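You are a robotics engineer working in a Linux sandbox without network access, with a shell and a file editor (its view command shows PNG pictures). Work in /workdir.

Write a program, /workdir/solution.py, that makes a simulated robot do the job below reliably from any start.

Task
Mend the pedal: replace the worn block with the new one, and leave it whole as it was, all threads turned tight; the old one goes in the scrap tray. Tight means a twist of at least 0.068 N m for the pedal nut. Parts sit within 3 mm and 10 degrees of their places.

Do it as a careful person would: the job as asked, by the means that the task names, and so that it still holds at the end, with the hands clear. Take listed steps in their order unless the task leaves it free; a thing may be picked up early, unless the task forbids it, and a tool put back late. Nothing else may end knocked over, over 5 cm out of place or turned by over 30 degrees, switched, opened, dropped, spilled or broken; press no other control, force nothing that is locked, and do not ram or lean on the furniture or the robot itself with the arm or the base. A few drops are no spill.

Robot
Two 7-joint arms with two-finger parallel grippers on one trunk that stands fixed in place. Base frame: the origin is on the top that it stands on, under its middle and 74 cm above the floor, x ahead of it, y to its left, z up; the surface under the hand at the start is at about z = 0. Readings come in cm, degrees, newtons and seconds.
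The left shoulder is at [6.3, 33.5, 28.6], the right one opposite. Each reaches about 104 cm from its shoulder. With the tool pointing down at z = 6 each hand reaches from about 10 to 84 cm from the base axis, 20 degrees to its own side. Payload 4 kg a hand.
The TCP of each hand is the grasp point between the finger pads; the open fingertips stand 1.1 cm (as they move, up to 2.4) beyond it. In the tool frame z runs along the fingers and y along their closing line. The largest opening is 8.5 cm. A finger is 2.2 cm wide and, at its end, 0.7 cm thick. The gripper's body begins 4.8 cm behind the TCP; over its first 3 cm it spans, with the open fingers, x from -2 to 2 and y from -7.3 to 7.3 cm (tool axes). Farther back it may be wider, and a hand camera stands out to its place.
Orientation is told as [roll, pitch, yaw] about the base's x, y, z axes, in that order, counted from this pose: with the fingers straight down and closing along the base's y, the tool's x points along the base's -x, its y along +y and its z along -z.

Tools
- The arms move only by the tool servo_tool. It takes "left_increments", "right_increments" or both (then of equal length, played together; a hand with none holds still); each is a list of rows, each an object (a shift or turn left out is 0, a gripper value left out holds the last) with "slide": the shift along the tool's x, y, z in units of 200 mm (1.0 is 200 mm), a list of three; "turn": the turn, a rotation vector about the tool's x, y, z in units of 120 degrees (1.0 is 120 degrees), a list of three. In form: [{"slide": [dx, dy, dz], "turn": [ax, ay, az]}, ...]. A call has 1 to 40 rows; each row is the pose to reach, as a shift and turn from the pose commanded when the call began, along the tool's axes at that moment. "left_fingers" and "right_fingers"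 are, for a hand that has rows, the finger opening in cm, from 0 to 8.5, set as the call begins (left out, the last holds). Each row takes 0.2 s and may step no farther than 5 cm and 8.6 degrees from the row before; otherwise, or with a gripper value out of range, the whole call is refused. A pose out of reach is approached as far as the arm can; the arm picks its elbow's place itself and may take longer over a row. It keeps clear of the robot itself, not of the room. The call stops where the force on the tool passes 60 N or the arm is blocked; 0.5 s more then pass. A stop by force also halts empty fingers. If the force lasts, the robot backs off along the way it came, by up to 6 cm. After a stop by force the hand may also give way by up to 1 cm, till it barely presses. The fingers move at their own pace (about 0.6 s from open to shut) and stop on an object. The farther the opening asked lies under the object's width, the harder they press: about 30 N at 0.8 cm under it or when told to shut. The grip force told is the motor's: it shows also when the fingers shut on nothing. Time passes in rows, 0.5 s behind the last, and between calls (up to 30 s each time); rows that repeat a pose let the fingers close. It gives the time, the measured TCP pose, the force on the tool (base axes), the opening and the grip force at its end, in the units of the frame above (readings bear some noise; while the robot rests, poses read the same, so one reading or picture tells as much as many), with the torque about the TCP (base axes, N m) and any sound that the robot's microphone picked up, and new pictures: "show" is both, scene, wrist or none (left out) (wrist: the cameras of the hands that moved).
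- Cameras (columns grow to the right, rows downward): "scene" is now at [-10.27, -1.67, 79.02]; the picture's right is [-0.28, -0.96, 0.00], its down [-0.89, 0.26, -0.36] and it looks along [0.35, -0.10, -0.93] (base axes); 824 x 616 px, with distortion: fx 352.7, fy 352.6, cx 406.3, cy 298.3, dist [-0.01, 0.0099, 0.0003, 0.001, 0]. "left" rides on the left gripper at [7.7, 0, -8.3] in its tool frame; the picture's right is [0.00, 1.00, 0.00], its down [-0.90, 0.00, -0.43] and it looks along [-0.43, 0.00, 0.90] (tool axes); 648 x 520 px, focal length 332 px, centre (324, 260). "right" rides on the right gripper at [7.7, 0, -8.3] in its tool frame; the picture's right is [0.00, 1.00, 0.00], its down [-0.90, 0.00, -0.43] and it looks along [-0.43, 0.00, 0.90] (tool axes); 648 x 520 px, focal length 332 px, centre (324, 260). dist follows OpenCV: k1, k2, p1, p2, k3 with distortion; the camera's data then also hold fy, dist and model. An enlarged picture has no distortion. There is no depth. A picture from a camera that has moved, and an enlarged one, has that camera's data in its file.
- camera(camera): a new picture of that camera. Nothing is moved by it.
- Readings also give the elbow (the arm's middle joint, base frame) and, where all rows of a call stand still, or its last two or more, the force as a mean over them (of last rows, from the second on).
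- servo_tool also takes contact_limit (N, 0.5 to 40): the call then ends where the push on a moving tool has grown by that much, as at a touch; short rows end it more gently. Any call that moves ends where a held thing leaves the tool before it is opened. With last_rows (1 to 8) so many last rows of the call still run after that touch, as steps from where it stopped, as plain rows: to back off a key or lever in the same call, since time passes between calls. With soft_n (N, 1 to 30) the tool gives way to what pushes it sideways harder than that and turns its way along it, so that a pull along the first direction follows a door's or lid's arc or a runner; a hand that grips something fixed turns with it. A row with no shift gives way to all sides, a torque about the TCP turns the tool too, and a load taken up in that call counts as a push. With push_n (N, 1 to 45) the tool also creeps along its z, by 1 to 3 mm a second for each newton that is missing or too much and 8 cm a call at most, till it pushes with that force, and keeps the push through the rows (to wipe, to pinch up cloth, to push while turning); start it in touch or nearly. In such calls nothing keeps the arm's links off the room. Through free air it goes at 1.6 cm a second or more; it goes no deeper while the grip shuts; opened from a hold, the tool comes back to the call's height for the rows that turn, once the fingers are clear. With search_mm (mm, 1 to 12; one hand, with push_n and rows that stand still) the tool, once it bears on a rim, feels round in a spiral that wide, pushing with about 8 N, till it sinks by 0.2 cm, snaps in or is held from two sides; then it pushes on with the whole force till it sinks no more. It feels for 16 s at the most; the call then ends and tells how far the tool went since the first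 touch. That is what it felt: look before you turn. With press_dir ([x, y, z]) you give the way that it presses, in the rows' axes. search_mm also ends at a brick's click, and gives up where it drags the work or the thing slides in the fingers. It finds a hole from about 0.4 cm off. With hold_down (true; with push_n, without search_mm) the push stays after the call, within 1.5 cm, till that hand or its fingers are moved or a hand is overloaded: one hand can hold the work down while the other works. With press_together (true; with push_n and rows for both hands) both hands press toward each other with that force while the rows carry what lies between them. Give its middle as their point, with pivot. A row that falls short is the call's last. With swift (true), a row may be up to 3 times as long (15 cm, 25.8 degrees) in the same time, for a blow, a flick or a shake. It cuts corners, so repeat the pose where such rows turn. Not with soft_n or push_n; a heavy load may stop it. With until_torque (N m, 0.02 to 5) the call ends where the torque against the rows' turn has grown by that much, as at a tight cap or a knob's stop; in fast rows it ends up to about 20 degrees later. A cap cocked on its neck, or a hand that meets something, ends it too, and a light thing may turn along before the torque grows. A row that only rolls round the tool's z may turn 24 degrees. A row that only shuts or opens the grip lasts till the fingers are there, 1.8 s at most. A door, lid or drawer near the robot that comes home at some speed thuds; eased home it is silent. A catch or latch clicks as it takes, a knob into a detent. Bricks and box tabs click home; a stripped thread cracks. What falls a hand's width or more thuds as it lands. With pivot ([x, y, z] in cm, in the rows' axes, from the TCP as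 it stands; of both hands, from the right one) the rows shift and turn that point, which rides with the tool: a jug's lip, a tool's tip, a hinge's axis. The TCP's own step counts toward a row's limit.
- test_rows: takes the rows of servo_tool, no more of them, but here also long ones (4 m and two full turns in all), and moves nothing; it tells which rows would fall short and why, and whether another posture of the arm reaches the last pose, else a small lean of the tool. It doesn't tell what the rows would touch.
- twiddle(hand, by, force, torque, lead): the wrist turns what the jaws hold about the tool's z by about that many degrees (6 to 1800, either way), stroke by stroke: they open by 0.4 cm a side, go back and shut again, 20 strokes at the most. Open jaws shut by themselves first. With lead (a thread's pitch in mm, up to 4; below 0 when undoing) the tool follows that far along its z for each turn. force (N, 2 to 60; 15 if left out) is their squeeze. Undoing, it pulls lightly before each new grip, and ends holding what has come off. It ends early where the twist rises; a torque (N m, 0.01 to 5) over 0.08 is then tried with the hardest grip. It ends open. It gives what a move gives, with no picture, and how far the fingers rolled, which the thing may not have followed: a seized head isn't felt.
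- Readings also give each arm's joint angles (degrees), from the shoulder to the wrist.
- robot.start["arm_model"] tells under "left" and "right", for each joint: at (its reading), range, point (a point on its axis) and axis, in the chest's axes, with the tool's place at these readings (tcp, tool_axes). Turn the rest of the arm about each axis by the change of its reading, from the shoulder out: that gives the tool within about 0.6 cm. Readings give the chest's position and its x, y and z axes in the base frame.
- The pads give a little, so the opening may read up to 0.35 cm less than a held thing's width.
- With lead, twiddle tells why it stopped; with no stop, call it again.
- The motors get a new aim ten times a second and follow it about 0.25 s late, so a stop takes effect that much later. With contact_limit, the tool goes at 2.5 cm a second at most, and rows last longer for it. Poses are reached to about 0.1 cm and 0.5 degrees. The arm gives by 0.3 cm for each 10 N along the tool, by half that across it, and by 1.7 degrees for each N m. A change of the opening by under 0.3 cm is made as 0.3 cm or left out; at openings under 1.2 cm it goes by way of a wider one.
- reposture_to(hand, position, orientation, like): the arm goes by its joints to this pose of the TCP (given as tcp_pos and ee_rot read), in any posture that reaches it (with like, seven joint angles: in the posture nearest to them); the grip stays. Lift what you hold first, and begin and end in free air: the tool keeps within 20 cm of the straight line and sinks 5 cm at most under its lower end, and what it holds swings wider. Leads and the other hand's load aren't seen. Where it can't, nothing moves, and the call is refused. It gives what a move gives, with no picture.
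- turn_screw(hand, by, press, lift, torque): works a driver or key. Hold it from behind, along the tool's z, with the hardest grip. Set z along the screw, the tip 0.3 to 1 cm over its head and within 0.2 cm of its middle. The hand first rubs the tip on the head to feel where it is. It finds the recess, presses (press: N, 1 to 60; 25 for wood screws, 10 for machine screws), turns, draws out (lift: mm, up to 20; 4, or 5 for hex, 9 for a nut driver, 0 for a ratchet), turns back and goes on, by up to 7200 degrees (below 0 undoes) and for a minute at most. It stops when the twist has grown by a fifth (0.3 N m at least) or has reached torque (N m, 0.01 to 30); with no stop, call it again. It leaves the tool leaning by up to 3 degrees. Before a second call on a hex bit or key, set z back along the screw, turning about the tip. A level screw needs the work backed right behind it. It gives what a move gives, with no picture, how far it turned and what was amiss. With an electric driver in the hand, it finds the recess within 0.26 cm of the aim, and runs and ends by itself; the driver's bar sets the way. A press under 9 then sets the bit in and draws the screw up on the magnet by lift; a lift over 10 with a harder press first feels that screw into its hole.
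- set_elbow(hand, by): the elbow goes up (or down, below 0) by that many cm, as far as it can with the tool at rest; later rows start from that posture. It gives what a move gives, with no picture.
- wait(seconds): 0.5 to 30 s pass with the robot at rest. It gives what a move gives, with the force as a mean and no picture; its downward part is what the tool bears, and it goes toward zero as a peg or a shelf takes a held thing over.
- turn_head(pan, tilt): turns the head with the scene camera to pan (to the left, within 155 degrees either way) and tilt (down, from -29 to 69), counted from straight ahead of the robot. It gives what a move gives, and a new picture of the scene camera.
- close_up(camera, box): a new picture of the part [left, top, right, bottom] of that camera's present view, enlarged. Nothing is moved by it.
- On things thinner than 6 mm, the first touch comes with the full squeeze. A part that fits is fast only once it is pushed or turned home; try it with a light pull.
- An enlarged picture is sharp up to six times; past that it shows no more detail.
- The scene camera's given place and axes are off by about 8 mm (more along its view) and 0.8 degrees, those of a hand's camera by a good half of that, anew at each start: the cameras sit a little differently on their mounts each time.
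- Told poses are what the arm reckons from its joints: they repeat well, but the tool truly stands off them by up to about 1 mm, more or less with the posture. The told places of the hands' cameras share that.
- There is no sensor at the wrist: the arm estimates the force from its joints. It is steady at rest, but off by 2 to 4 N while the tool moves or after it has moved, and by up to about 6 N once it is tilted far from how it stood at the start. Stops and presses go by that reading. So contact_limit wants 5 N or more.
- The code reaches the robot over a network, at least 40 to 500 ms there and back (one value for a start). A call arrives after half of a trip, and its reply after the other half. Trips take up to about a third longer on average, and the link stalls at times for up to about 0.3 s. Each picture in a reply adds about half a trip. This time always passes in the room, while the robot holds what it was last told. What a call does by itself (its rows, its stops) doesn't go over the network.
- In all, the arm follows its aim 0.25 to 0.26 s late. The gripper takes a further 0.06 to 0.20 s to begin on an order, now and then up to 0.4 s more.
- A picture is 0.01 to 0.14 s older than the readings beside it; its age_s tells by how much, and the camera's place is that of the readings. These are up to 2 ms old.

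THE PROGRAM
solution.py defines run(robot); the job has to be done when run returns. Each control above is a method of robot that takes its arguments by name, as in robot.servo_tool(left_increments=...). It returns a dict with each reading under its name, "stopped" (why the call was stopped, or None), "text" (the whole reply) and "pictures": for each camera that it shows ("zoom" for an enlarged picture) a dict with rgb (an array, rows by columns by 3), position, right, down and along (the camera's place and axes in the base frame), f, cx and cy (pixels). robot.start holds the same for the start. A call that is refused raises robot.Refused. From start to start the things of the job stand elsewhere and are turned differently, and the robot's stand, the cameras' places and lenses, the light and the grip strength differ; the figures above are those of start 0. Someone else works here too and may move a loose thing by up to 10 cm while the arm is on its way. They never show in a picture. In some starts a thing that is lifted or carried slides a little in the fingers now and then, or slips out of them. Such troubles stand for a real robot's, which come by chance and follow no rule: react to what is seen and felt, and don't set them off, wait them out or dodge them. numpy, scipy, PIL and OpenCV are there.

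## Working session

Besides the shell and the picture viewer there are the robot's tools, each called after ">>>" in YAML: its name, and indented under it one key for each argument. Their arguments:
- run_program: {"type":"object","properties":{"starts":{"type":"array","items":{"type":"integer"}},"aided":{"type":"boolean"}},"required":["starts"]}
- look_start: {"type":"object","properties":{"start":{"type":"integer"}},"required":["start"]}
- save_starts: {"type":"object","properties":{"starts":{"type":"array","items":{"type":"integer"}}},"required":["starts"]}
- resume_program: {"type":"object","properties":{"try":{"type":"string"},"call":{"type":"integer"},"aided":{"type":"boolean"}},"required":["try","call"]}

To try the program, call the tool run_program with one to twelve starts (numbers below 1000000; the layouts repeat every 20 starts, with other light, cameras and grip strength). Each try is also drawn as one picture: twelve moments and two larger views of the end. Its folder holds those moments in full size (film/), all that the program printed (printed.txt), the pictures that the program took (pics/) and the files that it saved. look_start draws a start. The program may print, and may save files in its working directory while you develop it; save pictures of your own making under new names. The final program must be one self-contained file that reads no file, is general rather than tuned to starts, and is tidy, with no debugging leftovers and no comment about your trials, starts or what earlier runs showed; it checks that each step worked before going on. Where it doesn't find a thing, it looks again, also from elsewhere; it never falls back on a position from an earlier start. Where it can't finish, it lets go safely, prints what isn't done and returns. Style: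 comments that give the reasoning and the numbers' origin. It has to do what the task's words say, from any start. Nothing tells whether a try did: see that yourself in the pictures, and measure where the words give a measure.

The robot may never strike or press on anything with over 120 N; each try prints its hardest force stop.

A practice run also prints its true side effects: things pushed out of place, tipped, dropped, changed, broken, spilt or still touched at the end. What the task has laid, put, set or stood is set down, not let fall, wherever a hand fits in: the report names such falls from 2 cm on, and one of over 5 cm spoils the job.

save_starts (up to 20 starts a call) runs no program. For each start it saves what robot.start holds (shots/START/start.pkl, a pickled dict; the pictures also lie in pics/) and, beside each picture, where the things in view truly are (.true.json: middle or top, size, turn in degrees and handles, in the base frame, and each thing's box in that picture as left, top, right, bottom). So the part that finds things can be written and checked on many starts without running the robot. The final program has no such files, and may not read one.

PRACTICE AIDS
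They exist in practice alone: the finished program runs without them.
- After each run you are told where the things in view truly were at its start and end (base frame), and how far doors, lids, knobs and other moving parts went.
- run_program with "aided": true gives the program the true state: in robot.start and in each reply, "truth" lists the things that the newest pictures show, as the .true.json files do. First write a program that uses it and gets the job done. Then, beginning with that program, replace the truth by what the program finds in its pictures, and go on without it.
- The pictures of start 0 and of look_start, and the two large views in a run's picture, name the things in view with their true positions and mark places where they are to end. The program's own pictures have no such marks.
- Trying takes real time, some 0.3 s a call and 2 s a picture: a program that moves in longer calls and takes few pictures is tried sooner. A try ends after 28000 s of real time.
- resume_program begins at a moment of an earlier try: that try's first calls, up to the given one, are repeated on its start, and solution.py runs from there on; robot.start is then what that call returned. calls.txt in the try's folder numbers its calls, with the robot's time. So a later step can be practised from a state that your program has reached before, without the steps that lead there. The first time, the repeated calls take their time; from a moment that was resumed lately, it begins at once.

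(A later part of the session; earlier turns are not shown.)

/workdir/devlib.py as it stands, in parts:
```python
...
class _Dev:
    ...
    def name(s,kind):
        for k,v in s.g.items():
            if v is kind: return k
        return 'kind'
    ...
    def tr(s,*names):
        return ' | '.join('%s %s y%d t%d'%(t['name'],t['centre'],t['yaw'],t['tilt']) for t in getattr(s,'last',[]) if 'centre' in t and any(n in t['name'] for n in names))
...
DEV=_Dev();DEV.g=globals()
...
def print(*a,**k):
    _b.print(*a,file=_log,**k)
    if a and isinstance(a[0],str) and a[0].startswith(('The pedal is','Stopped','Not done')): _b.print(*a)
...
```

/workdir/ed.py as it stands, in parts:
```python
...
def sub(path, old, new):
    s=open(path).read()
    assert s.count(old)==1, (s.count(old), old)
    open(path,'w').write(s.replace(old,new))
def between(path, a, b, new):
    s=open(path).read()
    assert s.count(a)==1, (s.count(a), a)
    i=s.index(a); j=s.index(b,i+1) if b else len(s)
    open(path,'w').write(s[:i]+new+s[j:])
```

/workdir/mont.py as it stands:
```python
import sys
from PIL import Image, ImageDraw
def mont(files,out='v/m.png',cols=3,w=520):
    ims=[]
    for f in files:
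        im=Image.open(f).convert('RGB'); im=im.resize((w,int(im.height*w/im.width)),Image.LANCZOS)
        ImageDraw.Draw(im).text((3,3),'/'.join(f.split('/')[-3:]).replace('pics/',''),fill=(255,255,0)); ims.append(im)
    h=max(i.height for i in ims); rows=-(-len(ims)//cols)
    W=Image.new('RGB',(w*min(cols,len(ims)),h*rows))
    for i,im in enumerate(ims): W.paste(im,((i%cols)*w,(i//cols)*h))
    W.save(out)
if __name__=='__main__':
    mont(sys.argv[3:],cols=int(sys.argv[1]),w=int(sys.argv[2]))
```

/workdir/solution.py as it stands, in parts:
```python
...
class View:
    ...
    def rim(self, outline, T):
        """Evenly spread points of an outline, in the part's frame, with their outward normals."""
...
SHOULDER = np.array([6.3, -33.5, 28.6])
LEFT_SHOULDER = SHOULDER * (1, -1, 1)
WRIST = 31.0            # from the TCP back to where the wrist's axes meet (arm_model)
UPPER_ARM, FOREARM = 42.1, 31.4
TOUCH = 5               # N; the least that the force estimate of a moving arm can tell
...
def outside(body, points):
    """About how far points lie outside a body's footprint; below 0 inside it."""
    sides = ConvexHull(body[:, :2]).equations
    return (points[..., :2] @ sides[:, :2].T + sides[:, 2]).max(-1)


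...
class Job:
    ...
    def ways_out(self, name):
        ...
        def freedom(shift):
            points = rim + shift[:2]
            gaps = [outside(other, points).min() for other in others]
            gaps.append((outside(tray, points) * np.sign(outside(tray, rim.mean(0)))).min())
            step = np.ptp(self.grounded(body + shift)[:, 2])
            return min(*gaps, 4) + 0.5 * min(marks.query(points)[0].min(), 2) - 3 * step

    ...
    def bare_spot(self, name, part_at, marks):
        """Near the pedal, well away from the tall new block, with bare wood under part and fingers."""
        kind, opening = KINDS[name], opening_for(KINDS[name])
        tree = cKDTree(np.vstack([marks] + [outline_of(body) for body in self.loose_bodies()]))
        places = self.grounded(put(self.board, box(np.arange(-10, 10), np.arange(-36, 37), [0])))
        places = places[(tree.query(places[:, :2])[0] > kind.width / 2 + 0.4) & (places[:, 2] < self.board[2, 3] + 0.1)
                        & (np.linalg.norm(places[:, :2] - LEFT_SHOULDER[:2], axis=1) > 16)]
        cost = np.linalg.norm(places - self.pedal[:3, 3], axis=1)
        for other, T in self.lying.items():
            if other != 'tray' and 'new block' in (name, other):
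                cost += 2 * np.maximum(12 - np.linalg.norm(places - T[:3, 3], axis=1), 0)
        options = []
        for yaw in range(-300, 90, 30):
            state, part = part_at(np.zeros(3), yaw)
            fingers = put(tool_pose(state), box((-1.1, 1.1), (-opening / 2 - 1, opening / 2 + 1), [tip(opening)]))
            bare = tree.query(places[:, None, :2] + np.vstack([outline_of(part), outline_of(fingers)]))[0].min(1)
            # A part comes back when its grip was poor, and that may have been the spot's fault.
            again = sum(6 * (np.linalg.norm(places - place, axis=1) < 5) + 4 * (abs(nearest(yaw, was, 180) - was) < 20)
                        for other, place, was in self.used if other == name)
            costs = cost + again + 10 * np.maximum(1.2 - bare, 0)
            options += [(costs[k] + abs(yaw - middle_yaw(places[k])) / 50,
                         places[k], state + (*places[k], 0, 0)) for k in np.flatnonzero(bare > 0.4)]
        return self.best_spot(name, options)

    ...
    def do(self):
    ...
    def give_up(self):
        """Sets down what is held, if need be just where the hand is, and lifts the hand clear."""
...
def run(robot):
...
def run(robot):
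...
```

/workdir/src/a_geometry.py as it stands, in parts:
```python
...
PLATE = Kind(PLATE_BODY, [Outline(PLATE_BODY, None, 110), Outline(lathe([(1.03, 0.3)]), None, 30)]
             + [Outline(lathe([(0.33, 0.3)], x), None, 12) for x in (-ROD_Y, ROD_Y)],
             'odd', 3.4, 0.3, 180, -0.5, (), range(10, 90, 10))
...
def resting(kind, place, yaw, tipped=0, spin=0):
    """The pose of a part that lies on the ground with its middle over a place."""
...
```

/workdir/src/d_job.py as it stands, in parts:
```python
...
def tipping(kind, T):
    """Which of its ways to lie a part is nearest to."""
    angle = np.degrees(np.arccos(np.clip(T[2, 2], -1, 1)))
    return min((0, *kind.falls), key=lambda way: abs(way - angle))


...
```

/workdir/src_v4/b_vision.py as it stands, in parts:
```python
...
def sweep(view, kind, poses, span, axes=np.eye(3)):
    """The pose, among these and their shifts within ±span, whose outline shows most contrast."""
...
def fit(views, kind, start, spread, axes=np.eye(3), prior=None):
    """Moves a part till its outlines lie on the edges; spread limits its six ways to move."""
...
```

```bash
cd /workdir && cat drop.py && cat rep.sh && cat devlib.py && cat off.py && ls runs | tail -8 && ls runs/038_start19 | head -20
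```

```text
def run(robot):
    job = Job(robot); hand = job.hand
    job.spot_pedal(); job.park_left_hand(); job.calibrate()
    rng = np.random.default_rng(int(abs(robot.start['right_tcp_pos'][0]) * 100) + SEED)
    def regain(name):
        if not job.held: job.pick_up(name)
        if job.see_held(): return True
        job.put_aside(); return False
    try:
        for name in STRIP: job.persist(job.strip, name)
        job.survey()
        for trial, name in enumerate(TRIALS):
            job.persist(regain, name)
            DEV.say('REGAINED %s %s' % (name, DEV.held_truth()))
            # somewhere between the pedal and the place where it would be put
            place, yaw = job.spot_in_tray() if name == 'worn block' else job.spot_aside()
            seat = job.on_pedal(job.seats[name][0], PEDAL_TOP + 1.5)
            share = rng.choice([0, 0.15, 0.4, 0.7, 1.0])
            state = np.array([*(seat[:2] + share * (place - seat)[:2] + rng.normal(0, 0.7, 2)), seat[2], job.work_yaw() + share * (yaw - job.work_yaw()), 0])
            state[2] += job.hang(state) - (rng.uniform(0, 10) if share == 1 else 0)
            job.travel(state)
            way = (place - seat) * (1, 1, 0); way *= rng.choice([0, 3, 3]) / np.linalg.norm(way) * (share < 1)
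            job.hold_nothing()
            hand.play(hand.rows_for([state + (*(way * k), 0, 0) for k in (0.5, 1, 2, 2)]), KINDS[name].width + 0.5)
            hand.rest(); hand.rest()
            DEV.got(robot.camera(camera='scene'))
            print('INJECT %d %s share %.2f from %s ->' % (trial, name, share, state.round(1)), DEV.tr(name.split()[-1]), '| pedal', job.pedal[:2, 3].round(1))
        job.persist(regain, name)
        DEV.say('REGAINED %s %s' % (name, DEV.held_truth()))
        job.put_aside(); job.overview()
        print('The pedal is fine')
    except (Failed, robot.Refused) as failure:
        DEV.trouble(); print('Stopped', failure); DEV.fail()
#!/bin/bash
# notable lines of a run
for d in runs/$1_start*; do echo "== $d: $(grep -c 'fit#' $d/log.txt) fits; $(tail -1 $d/calls.txt)"; grep -E 'SLID|DROPPED|STOP|SHORT|unreachable|searched|TROUBLE|Stopped|Not done|mended|Error|untangled|DRAG|INJECT' $d/log.txt | cut -c1-${2:-170} | head -${3:-25}; done
import numpy as np, cv2, pickle
class _Dev:
    def __init__(s): s.n=0; s.job=None; s.save=True; s.truth={}; s.quiet=False
    def name(s,kind):
        for k,v in s.g.items():
            if v is kind: return k
        return 'kind'
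    def overlay(s,view,kind,T):
        put=s.g['put']
        im=view.rgb.astype(np.uint8).copy()
        im[view.hidden>0.5]=(im[view.hidden>0.5]*0.75+[0,0,50]).astype(np.uint8)
        for o in kind.outlines:
            cv2.polylines(im,[cv2.convexHull((view.project(put(T,o.points))*16).astype(np.int32))],True,(0,255,0),1,cv2.LINE_AA,4)
        e=view.edges(kind,T,3);e=e[e[:,6]>0]
        px=view.project(put(T,e[:,:3]))-view.misses(e,T)[:,None]*e[:,3:5]
        for g in px: cv2.circle(im,tuple((g*16).astype(int)),18,(255,0,255),-1,cv2.LINE_AA,4)
        return im
    def fit(s,views,kind,r):
        if s.quiet: return
        s.n+=1;T=r.pose
        tilt=np.degrees(np.arccos(np.clip(T[2,2],-1,1)))
        print('      fit#%d %s q %.2f seen %.2f at %s yaw %.1f tilt %.1f'%(s.n,s.name(kind),r.quality,r.seen,np.round(T[:3,3],2),np.degrees(np.arctan2(T[1,0],T[0,0])),tilt))
        if s.save:
            cv2.imwrite('f%03d_%s.jpg'%(s.n,s.name(kind)),s.overlay(views[-1],kind,T)[...,::-1],[1,80])
    def reply(s,rep):
        for t in rep.get('truth') or []:
            if t['name'] in('ped scrap',):continue
            s.truth.setdefault(t['name'],{})
        s.last=rep.get('truth') or getattr(s,'last',[])
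    def tr(s,*names):
        return ' | '.join('%s %s y%d t%d'%(t['name'],t['centre'],t['yaw'],t['tilt']) for t in getattr(s,'last',[]) if 'centre' in t and any(n in t['name'] for n in names))
    def say(s,tag,*names):
        h=s.job.hand;r=h.reply
        print('[%6.1f] %s: p %s yaw %.1f tilt %.1f w %.2f F %s el %s  %s'%(r['clock'],tag,np.round(h.place,2),h.yaw,h.tilt,h.width,np.round(h.force,1),r['right_elbow'],s.tr(*names)))
DEV=_Dev();DEV.g=globals()
def _got(s,rep): s.reply(rep); return rep
def _keep(s,pic):
    s.k=getattr(s,'k',0)+1;j=s.job
    pickle.dump(dict(pic={k:v for k,v in pic.items() if k!='rgb'},jpg=cv2.imencode('.png',pic['rgb'])[1],tool=j.hand.pose,w=j.hand.width,mount=j.mount.copy(),cast=j.cast,pedal=j.pedal.copy(),held=j.held,in_hand=j.in_hand,lying=dict(j.lying),truth=getattr(s,'last',[]),fit=s.n+1),open('k%03d_f%03d.pkl'%(s.k,s.n+1),'wb'))
def _rel(s,tool,T):
    L=np.linalg.inv(tool)@T;R=L[:3,:3]@np.diag([-1,1,-1.])
    return '%s rot %s'%(np.round(L[:3,3],2),np.round(Rotation.from_matrix(R).as_euler('ZYX',degrees=True)[::-1],1))
def _bare(s,view,pixels,marks):
    im=s.g['sample'](view.rgb,pixels).astype(np.uint8);im2=im.copy();im2[marks]=im2[marks]//2+np.uint8([100,0,100])
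    s.b=getattr(s,'b',0)+1;cv2.imwrite('bare%d.png'%s.b,cv2.resize(np.vstack([im,im2])[...,::-1],None,fx=2,fy=2))
def _fail(s):
    import traceback;print(traceback.format_exc()[-900:])
    s.reply(s.job.robot.camera(camera='scene'));print(s.tr(''))
_Dev.got=_got;_Dev.keep=_keep;_Dev.rel=_rel;_Dev.bare=_bare;_Dev.fail=_fail

def _reply(s,rep):
    new=rep.get('truth') or []
    if not new: return
    s.last=new;j=s.job
    seen=s.__dict__.setdefault('seen',{});cnt={}
    for t in new:
        if 'centre' not in t: continue
        c=np.array(t['centre']);n=t['name']
        if n=='pedal nut' or (j and j.held and j.held.split()[-1] in n and n!='rubber block'): seen.pop(n,None);continue
        if n in seen and np.linalg.norm(seen[n]-c)>1.0 and 'clock' in rep: print('   MOVED %s %s -> %s y%d t%d at %.1f tcp %s'%(n,seen[n],c,t['yaw'],t['tilt'],rep['clock'],rep.get('right_tcp_pos')))
        seen[n]=c
    if j and j.held and 'right_tcp_pos' in rep:
        key={'cap':'pedal cap'}.get(j.held,'pedal nut' if 'nut' in j.held else j.held)
        c=[t for t in new if t['name']==key]
        if c:
            t=min(c,key=lambda t:np.linalg.norm(np.array(t['centre'])-j.hand.place))
            L=s.g['put'](np.linalg.inv(j.hand.pose),t['centre'])
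            if getattr(s,'grip',(None,))[0]==j.held and (np.linalg.norm(L-s.grip[1])>0.3 or abs(t['tilt']-s.grip[2])>2.5 and abs(j.hand.tilt)<2):
                print('   SLID %s %s t%d -> %s t%d at %.1f (held %.1f s)'%(j.held,np.round(s.grip[1],2),s.grip[2],np.round(L,2),t['tilt'],rep['clock'],rep['clock']-s.t0))
            if getattr(s,'grip',(None,))[0]!=j.held: s.t0=rep['clock']
            s.grip=(j.held,L,t['tilt'])
    elif j and not j.held: s.grip=(None,)
_Dev.reply=_reply
def _fail(s):
    import traceback;print(traceback.format_exc()[-500:])
    s.job.robot.wait(seconds=2);s.reply(s.job.robot.camera(camera='scene'));print(s.tr('block','plate','nut','cap'))
    s.end()
_Dev.fail=_fail

def _end(s): print(' '*3000+'.')
def _held_truth(s):
    j=s.job;key={'cap':'pedal cap'}.get(j.held,'pedal nut' if 'nut' in j.held else j.held)
    c=[t for t in getattr(s,'last',[]) if t['name']==key]
    if not c: return ''
    t=min(c,key=lambda t:np.linalg.norm(np.array(t['centre'])-j.hand.place))
    L=s.g['put'](np.linalg.inv(j.hand.pose),t['centre']);L[2]+=s.g['KINDS'][j.held].height/2
    return '%s foot~%s t%d (hand tilt %.0f)'%(key,np.round(L,2),t['tilt'],j.hand.tilt)
_Dev.end=_end;_Dev.held_truth=_held_truth;_Dev.before=lambda s,hand,rows,options:None

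def _trouble(s):
    import traceback;t=traceback.format_exc().split('\n');print('   TROUBLE',' <- '.join(l.split(' in ')[-1] for l in t[::-1] if l.strip().startswith('File')),t[-2])
_Dev.trouble=_trouble
import builtins as _b
_log=open('log.txt','w',buffering=1)
def print(*a,**k):
    _b.print(*a,file=_log,**k)
    if a and isinstance(a[0],str) and a[0].startswith(('The pedal is','Stopped','Not done')): _b.print(*a)
_Dev.end=lambda s:None
import pickle,sys,glob,json,time
exec(''.join(open(f).read() for f in ('src/a_geometry.py','src/b_vision.py','src/c_hand.py','src/d_job.py','devlib.py')).replace("DEV.reply(reply)","pass").split('import builtins as _b')[0])
DEV.save=False;DEV.quiet=True
np.set_printoptions(precision=2,suppress=True,linewidth=200)
def load(f):
    d=pickle.load(open(f,'rb'));pic=dict(d['pic'],rgb=cv2.imdecode(d['jpg'],1))
    v=View(pic,d['mount'],d['cast'])
    v.hidden=v.cover([put(d['tool'],box(*r)) for r in finger_boxes(d['w'])])
    d['T']={t['name']:t for t in d['truth'] if 'centre' in t}
    return v,d
def show(v,kind,T,f='v/o.png'): cv2.imwrite(f,DEV.overlay(v,kind,T)[...,::-1])
037_start10
037_start12
037_start15
037_start19
038_start19
038_start2
038_start5
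038_start7
bare1.png
bare2.png
bare3.png
bare4.png
calls.txt
f001_CAPPED_PEDAL.jpg
f002_CAPPED_PEDAL.jpg
f003_CAPPED_PEDAL.jpg
f004_CAPPED_PEDAL.jpg
f005_CAPPED_PEDAL.jpg
f006_CAPPED_PEDAL.jpg
f007_CAPPED_PEDAL.jpg
f008_CAPPED_PEDAL.jpg
f009_CAPPED_PEDAL.jpg
f010_CAPPED_PEDAL.jpg
f011_CAPPED_PEDAL.jpg
f012_kind.jpg
f013_CAPPED_PEDAL.jpg
f014_kind.jpg
f015_CAPPED_PEDAL.jpg
```

```bash
cd /workdir && grep -n -E 'INJECT|DRAG|TROUBLE|Stopped' runs/038_start19/log.txt | cut -c1-260 | head -20; grep -n -A60 'INJECT' runs/038_start19/log.txt | tail -75 | cut -c1-200 | grep -v truth | head -60
```

```text
101:INJECT 0 end plate share 0.15 from [ 27.7  11.2  18.7 -94.5   0. ] -> end plate [17.7, 15.5, 1.0] y-110 t19 | pedal [28.4  8. ]
201:[ 585.4] DRAG end plate by [-5.  0.]: p [ 21.59 -10.34   6.26] yaw -119.8 tilt -15.1 w 0.00 F [-0.2  0.7  0.6] el [23.79, -18.29, 63.8]  end plate [17.7, 15.5, 1.0] y-110 t19
205:[ 590.7] DRAGGED: p [ 16.59 -10.37  10.44] yaw -119.9 tilt -15.0 w 0.00 F [ 0.7  1.2 -0.2] el [19.3, -20.7, 66.61]  end plate [17.7, 15.5, 1.0] y-110 t19
275:[ 717.7] DRAG end plate by [-2.3  0.9]: p [38.02 16.66  3.22] yaw -0.1 tilt 0.0 w 0.00 F [-0.7 -0.4 -0.3] el [35.4, -10.79, 49.02]  end plate [17.7, 15.5, 0.9] y-110 t19
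279:[ 722.0] DRAGGED: p [35.74 17.53  8.93] yaw -0.1 tilt -0.1 w 0.00 F [ 0.1 -0.3 -0.6] el [33.31, -11.32, 52.11]  end plate [17.7, 15.5, 1.0] y-109 t19
383:[ 917.4] DRAG end plate by [-1.2  2.2]: p [37.96 -6.54  3.25] yaw -0.1 tilt -0.2 w 0.00 F [-1.2  0.6  0. ] el [35.29, -27.01, 58.18]  end plate [17.7, 15.5, 0.9] y-109 t19
387:[ 921.6] DRAGGED: p [36.71 -4.47  9.11] yaw -0.1 tilt -0.3 w 0.00 F [-1.1 -0.3  0.4] el [32.58, -27.91, 60.81]  end plate [17.7, 15.5, 1.0] y-109 t19
454:[1001.6] DRAG end plate by [-2.5 -4.3]: p [38.01 20.18  3.22] yaw 0.1 tilt -0.1 w 0.00 F [-1.5 -1.   1.1] el [35.39, -8.69, 46.31]  end plate [17.7, 15.5, 0.9] y-109 t19
458:[1007.1] DRAGGED: p [35.52 15.91  8.9 ] yaw 0.0 tilt 0.0 w 0.00 F [-1.   0.1 -0.1] el [34.3, -12.71, 52.2]  end plate [17.7, 15.5, 1.0] y-109 t19
493:   TROUBLE pick_up <- regain <- persist <run_path>.Failed: the end plate could not be picked up
598:[1162.5] DRAG end plate by [-1.9 -1.6]: p [38.   16.65  3.19] yaw -0.1 tilt -0.0 w 0.00 F [-1.  -0.3  1.5] el [29.3, -7.38, 52.47]  end plate [17.7, 15.5, 0.9] y-109 t19
602:[1166.8] DRAGGED: p [36.13 15.06  8.81] yaw -0.2 tilt 0.1 w 0.00 F [-0.9  0.  -0.5] el [27.51, -9.92, 56.49]  end plate [17.7, 15.5, 0.9] y-109 t19
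675:[1251.9] DRAG end plate by [-2.3  0.9]: p [33.15 -8.96  6.04] yaw -134.9 tilt 0.1 w 0.00 F [-2.4 -0.2  1. ] el [21.29, -17.89, 64.7]  end plate [17.7, 15.5, 0.9] y-109 t19
680:[1255.8] DRAGGED: p [30.81 -8.07 10.17] yaw -135.0 tilt -0.1 w 0.00 F [-0.2 -0.2 -0.9] el [17.51, -20.1, 66.9]  end plate [17.7, 15.5, 0.9] y-109 t19
750:[1340.2] DRAG end plate by [-1.9 -1.6]: p [38.02 16.    3.21] yaw -15.3 tilt -0.1 w 0.00 F [-1.2 -0.4  0.8] el [30.22, -8.39, 52.6]  end plate [17.7, 15.5, 0.9] y-109 t19
754:[1344.5] DRAGGED: p [36.17 14.4   8.78] yaw -15.3 tilt 0.0 w 0.00 F [-1.2  0.3  0. ] el [28.4, -10.82, 56.53]  end plate [17.7, 15.5, 0.9] y-109 t19
785:[1384.1] DRAG end plate by [-3.8 -3.2]: p [19.08 -7.78  6.04] yaw -89.7 tilt 0.1 w 0.00 F [-0.9  0.1  1.2] el [17.09, -18.49, 66.5]  end plate [17.7, 15.5, 0.9] y-109 t19
790:[1389.3] DRAGGED: p [ 15.13 -11.03  10.65] yaw -89.8 tilt 0.0 w 0.00 F [-1.5  0.7  0.4] el [12.2, -25.31, 69.5]  end plate [17.7, 15.5, 0.9] y-109 t19
860:[1466.3] DRAG end plate by [-2.3  0.9]: p [38.05 16.46  3.22] yaw -0.1 tilt -0.2 w 0.00 F [-0.8 -0.1  0.9] el [31.91, -9.1, 51.61]  end plate [17.7, 15.5, 0.9] y-109 t19
864:[1470.6] DRAGGED: p [35.7  17.34  8.85] yaw 0.2 tilt 0.1 w 0.00 F [-0.1  0.8  0.8] el [29.89, -9.81, 54.41]  end plate [17.7, 15.5, 0.9] y-109 t19
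101:INJECT 0 end plate share 0.15 from [ 27.7  11.2  18.7 -94.5   0. ] -> end plate [17.7, 15.5, 1.0] y-110 t19 | pedal [28.4  8. ]
102-      fit#50 PLATE q 0.32 seen 1.00 at [ 36.02 -10.63   0.86] yaw 97.1 tilt 2.5
103-      fit#51 PLATE q 0.79 seen 1.00 at [33.35 -6.41  4.87] yaw -172.5 tilt 80.9
105-      fit#52 PLATE q 0.20 seen 1.00 at [ 26.05 -13.79   0.86] yaw -0.5 tilt 0.5
106-      fit#53 PLATE q 0.79 seen 1.00 at [ 21.91 -10.02   2.  ] yaw 89.6 tilt 82.4
108-      fit#54 PLATE q 0.90 seen 0.18 at [17.44 15.65  0.86] yaw 71.2 tilt 0.5
109-      fit#55 PLATE q 0.33 seen 0.73 at [20.28 14.95  5.31] yaw -25.6 tilt 77.8
111-      fit#56 PLATE q 0.28 seen 0.58 at [25.86  8.79  0.86] yaw 95.6 tilt 0.2
112-      fit#57 PLATE q 0.65 seen 1.00 at [24.61  8.54  2.41] yaw 89.9 tilt 85.3
114-      fit#58 PLATE q 0.30 seen 0.54 at [26.13  7.62  3.66] yaw 82.9 tilt 0.1
115-      fit#59 PLATE q 0.65 seen 1.00 at [24.9   8.05  5.84] yaw 89.8 tilt 85.2
117-      fit#60 PLATE q 0.13 seen 0.38 at [31.22  8.99  0.86] yaw 89.2 tilt 0.2
118-      fit#61 PLATE q 0.75 seen 1.00 at [37.41  7.65  2.1 ] yaw -90.3 tilt 73.2
120-      fit#62 PLATE q 0.16 seen 1.00 at [26.13 -4.78  1.22] yaw 9.4 tilt 0.8
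121-      fit#63 PLATE q 0.87 seen 1.00 at [21.96 -8.8   2.34] yaw 89.2 tilt 82.4
123-      fit#64 PLATE q 0.14 seen 1.00 at [ 33.33 -10.98   0.85] yaw 78.4 tilt 2.0
124-      fit#65 PLATE q 0.37 seen 1.00 at [ 31.7  -12.87   4.72] yaw 83.9 tilt 58.6
126-      fit#66 PLATE q 0.20 seen 1.00 at [30.76 -4.92  0.85] yaw 170.8 tilt 0.8
127-      fit#67 PLATE q 0.43 seen 1.00 at [29.87 -2.98  2.36] yaw 171.2 tilt 73.9
129-      fit#68 PLATE q 0.20 seen 1.00 at [28.52  7.98 14.14] yaw 90.8 tilt 1.4
130-      fit#69 PLATE q 0.48 seen 1.00 at [27.98  8.   19.32] yaw -5.9 tilt 80.5
132-   grasp end plate [ 21.8  -8.8   2.5 -90.8   0. ] 0.0 merit 3.5
133-      fit#70 PLATE q 0.18 seen 1.00 at [ 23.49 -10.13   0.66] yaw 89.5 tilt 0.8
134-      fit#71 PLATE q 0.53 seen 0.98 at [22.66 -8.63  4.26] yaw 89.9 tilt 84.1
136-      fit#72 PLATE q 0.29 seen 1.00 at [ 36.03 -10.63   0.86] yaw 97.6 tilt 1.8
137-      fit#73 PLATE q 0.63 seen 1.00 at [33.37 -5.57  4.76] yaw 159.0 tilt 80.8
139-      fit#74 PLATE q 0.18 seen 1.00 at [ 26.28 -13.76   0.86] yaw -0.5 tilt 1.5
140-      fit#75 PLATE q 0.86 seen 1.00 at [21.93 -9.99  2.03] yaw 89.7 tilt 82.3
142-      fit#76 PLATE q 0.28 seen 0.57 at [25.87  7.28  0.86] yaw 83.7 tilt 0.1
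143-      fit#77 PLATE q 0.65 seen 1.00 at [24.64  8.56  2.5 ] yaw 89.7 tilt 85.2
145-      fit#78 PLATE q 0.30 seen 0.53 at [26.14  7.61  3.66] yaw 83.0 tilt 0.1
146-      fit#79 PLATE q 0.67 seen 1.00 at [24.94  8.03  6.08] yaw 89.9 tilt 85.1
148-      fit#80 PLATE q 0.90 seen 0.18 at [17.46 15.69  0.86] yaw 71.2 tilt 0.4
149-      fit#81 PLATE q 0.36 seen 0.72 at [20.36 15.19  5.34] yaw -32.4 tilt 77.9
151-      fit#82 PLATE q 0.18 seen 0.37 at [31.19  7.23  0.86] yaw 91.1 tilt 0.2
152-      fit#83 PLATE q 0.43 seen 1.00 at [37.29  8.11  2.22] yaw -91.3 tilt 73.4
154-      fit#84 PLATE q 0.20 seen 1.00 at [26.13 -4.75  1.22] yaw 9.5 tilt 0.6
155-      fit#85 PLATE q 0.79 seen 1.00 at [22.   -8.94  2.52] yaw 90.8 tilt 82.6
157-      fit#86 PLATE q 0.18 seen 1.00 at [ 33.29 -13.79   0.86] yaw -1.1 tilt 1.9
158-      fit#87 PLATE q 0.79 seen 1.00 at [ 33.79 -10.76   2.22] yaw -90.5 tilt 81.5
160-      fit#88 PLATE q 0.23 seen 1.00 at [30.75 -4.89  0.86] yaw 171.0 tilt 0.3
161-      fit#89 PLATE q 0.34 seen 1.00 at [29.85 -2.93  2.48] yaw 171.7 tilt 75.9
```

```bash
cd /workdir && ls runs/038_start19/k0* | sed -n 20,40p; python3 mont.py 2 648 runs/038_start19/f054_PLATE.jpg runs/038_start19/f063_PLATE.jpg
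```

```text
runs/038_start19/k020_f038.pkl
runs/038_start19/k021_f038.pkl
runs/038_start19/k022_f039.pkl
runs/038_start19/k023_f041.pkl
runs/038_start19/k024_f042.pkl
runs/038_start19/k025_f043.pkl
runs/038_start19/k026_f045.pkl
runs/038_start19/k027_f045.pkl
runs/038_start19/k028_f046.pkl
runs/038_start19/k029_f048.pkl
runs/038_start19/k030_f049.pkl
runs/038_start19/k031_f050.pkl
runs/038_start19/k032_f050.pkl
runs/038_start19/k033_f052.pkl
runs/038_start19/k034_f054.pkl
runs/038_start19/k035_f056.pkl
runs/038_start19/k036_f058.pkl
runs/038_start19/k037_f060.pkl
runs/038_start19/k038_f062.pkl
runs/038_start19/k039_f064.pkl
runs/038_start19/k040_f066.pkl
```

View /workdir/v/m.png

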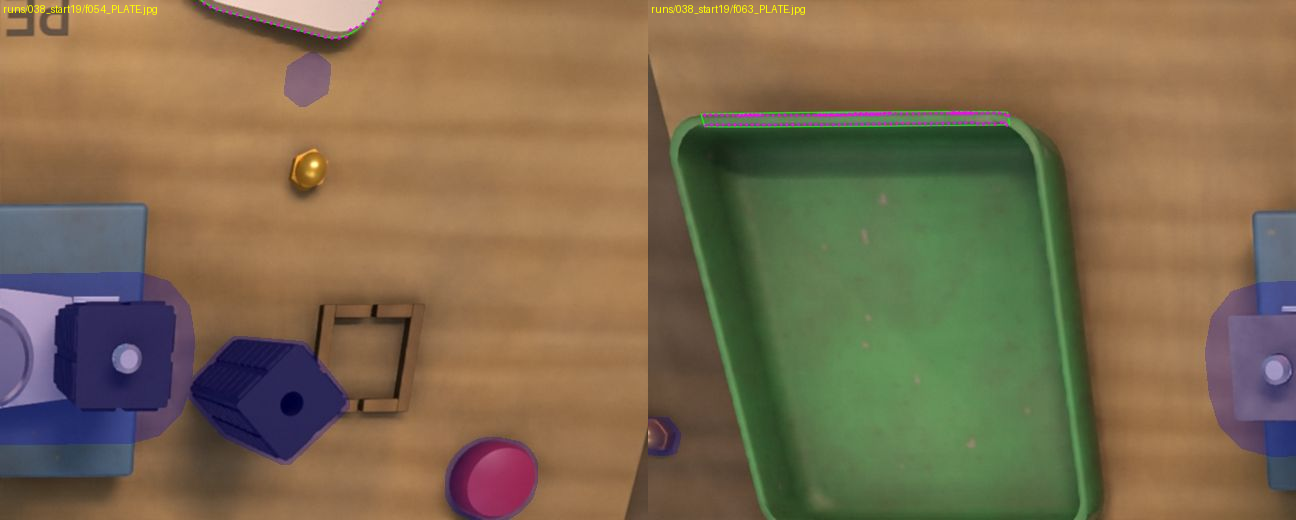

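```bash
cd /workdir && cp -r src src_v5 && cat ed.py && python3 - <<'EOF'
from ed import *
between(D,"        def merit(starts, spread, bonus):","        print('      truth', DEV.tr(name.split()[-1]))",'''        def shows(T):
            """Seen edge-on, the flat plate would fit any straight edge."""
            sight = view.camera[:3, 3] - T[:3, 3]
            return kind is not PLATE or abs(T[:3, 2] @ sight) > 0.55 * np.linalg.norm(sight)

        def merit(starts, spread, bonus):
            result = fit([view], kind, sweep(view, kind, starts, (span, span, 0)), spread)
            return (result.quality + bonus) * (result.seen > 0.3 and shows(result.pose)), result

        fits = [merit(each, (1, 1, 0.05, 3, 3, 10), 0.1 * (way == tipping(kind, last))) for way, each in poses.items()]
        if kind.leans and max(fits, key=itemgetter(0))[0] < 0.85:
            # With so many more poses to choose from, a leaning one has to fit clearly better.
            leaning = [resting(kind, place, yaw, way, spin)
                       for yaw, way, spin in product(range(0, 360, 20), kind.leans, (0, 90)[:1 + (kind is PLATE)])]
            fits.append(merit([*filter(shows, leaning), last], (1, 1, 0.7, 10, 10, 10), -0.15))
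''')
EOF
sed -n '/def examine/,/def see(self/p' src/d_job.py; grep -n -E 'INJECT|DRAG|TROUBLE|Stopped' runs/038_start2/log.txt runs/038_start7/log.txt | cut -c1-260 | head -20
```

```text
A,B,C,D='src/a_geometry.py','src/b_vision.py','src/c_hand.py','src/d_job.py'
def sub(path, old, new):
    s=open(path).read()
    assert s.count(old)==1, (s.count(old), old)
    open(path,'w').write(s.replace(old,new))
def between(path, a, b, new):
    s=open(path).read()
    assert s.count(a)==1, (s.count(a), a)
    i=s.index(a); j=s.index(b,i+1) if b else len(s)
    open(path,'w').write(s[:i]+new+s[j:])
    def examine(self, name, place, span, last=None):
        """Looks closely at a place for a thing, which is likely to lie as it was last seen."""
        kind = KINDS[name]
        last = resting(kind, place, 0) if last is None else last
        poses = {way: all_yaws(kind, place, way) for way in (0, *kind.falls)}
        extent = np.vstack([put(T, kind.body) for each in poses.values() for T in each[::3]])
        view = self.look((extent[:, None] + box((-span, span), (-span, span), [0])).reshape(-1, 3),
                         self.look_alikes(name, place[2]))

        def shows(T):
            """Seen edge-on, the flat plate would fit any straight edge."""
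            sight = view.camera[:3, 3] - T[:3, 3]
            return kind is not PLATE or abs(T[:3, 2] @ sight) > 0.55 * np.linalg.norm(sight)

        def merit(starts, spread, bonus):
            result = fit([view], kind, sweep(view, kind, starts, (span, span, 0)), spread)
            return (result.quality + bonus) * (result.seen > 0.3 and shows(result.pose)), result

        fits = [merit(each, (1, 1, 0.05, 3, 3, 10), 0.1 * (way == tipping(kind, last))) for way, each in poses.items()]
        if kind.leans and max(fits, key=itemgetter(0))[0] < 0.85:
            # With so many more poses to choose from, a leaning one has to fit clearly better.
            leaning = [resting(kind, place, yaw, way, spin)
                       for yaw, way, spin in product(range(0, 360, 20), kind.leans, (0, 90)[:1 + (kind is PLATE)])]
            fits.append(merit([*filter(shows, leaning), last], (1, 1, 0.7, 10, 10, 10), -0.15))
        print('      truth', DEV.tr(name.split()[-1]))  #dev
        best, result = max(fits, key=itemgetter(0))
        return result._replace(quality=min(best, result.quality))

    def see(self, name):
runs/038_start2/log.txt:100:INJECT 0 end plate share 0.70 from [  24.    11.8   18.7 -111.     0. ] -> end plate [24.1, 12.2, 1.1] y-111 t0 | pedal [28.4  2.8]
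runs/038_start2/log.txt:114:INJECT 1 end plate share 0.00 from [ 28.9   2.1  18.7 -90.1   0. ] -> end plate [33.7, 3.4, 2.6] y-82 t90 | pedal [28.4  2.8]
runs/038_start2/log.txt:219:[ 628.7] DRAG end plate by [ 2.3 -0.9]: p [ 22.06 -13.08   6.27] yaw -179.7 tilt -15.1 w 0.00 F [-2.4  1.7  2.9] el [21.89, -20.71, 65.49]  end plate [33.7, 3.4, 2.6] y-82 t90
runs/038_start2/log.txt:223:[ 632.5] DRAGGED: p [ 24.38 -13.95  10.33] yaw -180.2 tilt -15.0 w 0.00 F [ 0.1  1.3 -0.8] el [19.51, -23.41, 67.29]  end plate [33.7, 3.4, 2.6] y-82 t90
runs/038_start2/log.txt:332:[ 837.3] DRAG end plate by [2.5 4.3]: p [ 34.4  -14.26   6.04] yaw -149.8 tilt -0.1 w 0.00 F [0.6 0.6 2.2] el [22.9, -21.4, 65.29]  end plate [33.7, 3.4, 2.6] y-82 t90
runs/038_start2/log.txt:337:[ 842.3] DRAGGED: p [36.86 -9.91 10.26] yaw -149.8 tilt 0.0 w 0.00 F [ 0.2  1.  -1.3] el [20.98, -20.98, 65.98]  end plate [33.7, 3.4, 2.6] y-82 t90
runs/038_start2/log.txt:338:   TROUBLE pick_up <- regain <- persist <run_path>.Failed: the end plate could not be picked up
runs/038_start2/log.txt:339:[ 870.9] DRAG end plate by [-0.4  2.5]: p [39.12 -9.07  3.94] yaw -29.8 tilt 0.2 w 0.00 F [-1.   0.8  1.9] el [29.7, -22.59, 61.81]  end plate [33.7, 3.4, 2.6] y-82 t90
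runs/038_start2/log.txt:343:[ 875.7] DRAGGED: p [38.68 -6.64 12.45] yaw -29.7 tilt 0.2 w 0.00 F [-1.8 -0.6  1.5] el [25.2, -24.91, 65.09]  end plate [33.7, 3.4, 2.6] y-82 t90
runs/038_start2/log.txt:416:[ 990.7] DRAG end plate by [2.5 0. ]: p [37.9  21.24  3.2 ] yaw -120.0 tilt 0.0 w 0.00 F [-1.4  1.4  1.3] el [27.2, -3.71, 50.09]  end plate [33.7, 3.4, 2.6] y-82 t90
runs/038_start2/log.txt:420:[ 995.4] DRAGGED: p [40.41 21.16 10.74] yaw -119.9 tilt 0.4 w 0.00 F [-0.9 -0.2 -0.6] el [27.4, -5.58, 52.38]  end plate [33.7, 3.4, 2.6] y-82 t90
runs/038_start2/log.txt:507:[1104.3] DRAG end plate by [1.3 2.2]: p [38.08 10.15  3.22] yaw -120.0 tilt -0.1 w 0.00 F [-1.6  0.4  1.8] el [28.59, -10.4, 56.01]  end plate [33.7, 3.4, 2.6] y-82 t90
runs/038_start2/log.txt:511:[1108.7] DRAGGED: p [39.32 12.31 10.55] yaw -119.9 tilt 0.1 w 0.00 F [-0.6  1.2 -0.7] el [27.41, -11.8, 57.89]  end plate [33.7, 3.4, 2.6] y-82 t90
runs/038_start2/log.txt:584:[1189.2] DRAG end plate by [2.5 0. ]: p [37.84 21.34  3.23] yaw -120.2 tilt 0.1 w 0.00 F [-1.1  0.7  1.6] el [30.0, -5.3, 49.19]  end plate [33.7, 3.4, 2.6] y-82 t90
runs/038_start2/log.txt:588:[1193.6] DRAGGED: p [40.3  21.35 10.41] yaw -120.2 tilt 0.4 w 0.00 F [-1.3  0.6  0.5] el [29.7, -6.7, 51.39]  end plate [33.7, 3.4, 2.6] y-82 t90
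runs/038_start2/log.txt:693:   TROUBLE pick_up <- regain <- persist <run_path>.Failed: the end plate could not be picked up
runs/038_start2/log.txt:724:[1351.3] DRAG end plate by [-4.7  1.7]: p [ 17.74 -16.16   3.46] yaw -119.9 tilt -14.8 w 0.00 F [-0.1  0.2  0.5] el [25.39, -18.82, 63.2]  end plate [33.7, 3.4, 2.6] y-82 t90
runs/038_start2/log.txt:728:[1357.0] DRAGGED: p [ 13.   -14.39   9.87] yaw -119.8 tilt -14.7 w 0.00 F [ 0.7  0.6 -0.1] el [19.61, -22.98, 67.12]  end plate [33.7, 3.4, 2.6] y-82 t90
runs/038_start2/log.txt:947:[1586.1] DRAG end plate by [2.5 0. ]: p [17.73 17.54  3.22] yaw -105.0 tilt 0.0 w 0.00 F [0.  0.8 1.9] el [20.11, -4.68, 56.31]  end plate [33.7, 3.4, 2.6] y-82 t90
runs/038_start2/log.txt:951:[1590.5] DRAGGED: p [20.21 17.52 10.37] yaw -105.1 tilt 0.2 w 0.00 F [-0.3  1.1  0.9] el [20.4, -8.22, 59.4]  end plate [33.7, 3.4, 2.6] y-82 t90
```

```bash
cd /workdir && python3 - <<'EOF'
from ed import *
sub(D,"""            gaps.append((outside(tray, points) * np.sign(outside(tray, rim.mean(0)))).min())
""","""            gaps.append((outside(tray, points) * np.sign(outside(tray, rim.mean(0)))).min())
            gaps.append(np.linalg.norm(points.mean(0) - LEFT_SHOULDER[:2]) - LEFT_ROOM)
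""")
sub(D,"(np.linalg.norm(places[:, :2] - LEFT_SHOULDER[:2], axis=1) > 16)]","(np.linalg.norm(places[:, :2] - LEFT_SHOULDER[:2], axis=1) > LEFT_ROOM)]")
sub(C,"LEFT_SHOULDER = SHOULDER * (1, -1, 1)\n","LEFT_SHOULDER = SHOULDER * (1, -1, 1)\nLEFT_ROOM = 16          # nearer than this to the left shoulder, the right hand would meet the left arm\n")
between(D,"def run(robot):",None,'''def run(robot):
    job = Job(robot)
    try:
        job.do()
        print('The pedal is mended.')
    except Exception as failure:            # whatever it was, the hand has to end empty and clear
        DEV.trouble()  #dev
        print(f'Stopped: {failure}.')
        print('Not done:', *[f'{step.__name__} the {name},' for step, name in job.to_do], 'the last check.')
        if job.pedal is not None:
            with suppress(Failed, robot.Refused):
                job.give_up()
    DEV.end()  #dev
''')
EOF
cat build.py; python3 build.py final && python3 -m pyflakes solution.py; wc -l solution.py; grep -n -E 'DEV|#dev|#final' solution.py; awk 'length>120' solution.py | wc -l
```

```text
import sys,glob
final=len(sys.argv)>1 and sys.argv[1]=='final'
src=''.join(open(f).read() for f in sorted(glob.glob('src/*.py')))
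out=[]
for l in src.split('\n'):
    if l.endswith('#dev'):
        if not final: out.append(l)
    elif l.endswith('#final'):
        if final: out.append(l[:-6].rstrip())
    else: out.append(l)
s='\n'.join(out)
if not final: s+='\n'+open('devlib.py').read()
if len(sys.argv)>2: s+='\n'+open(sys.argv[2]).read()
compile(s,'solution.py','exec')
open('solution.py','w').write(s)
print('built',len(out),'lines')
built 1642 lines
1641 solution.py
1
python3.13: No module named pyflakes
```

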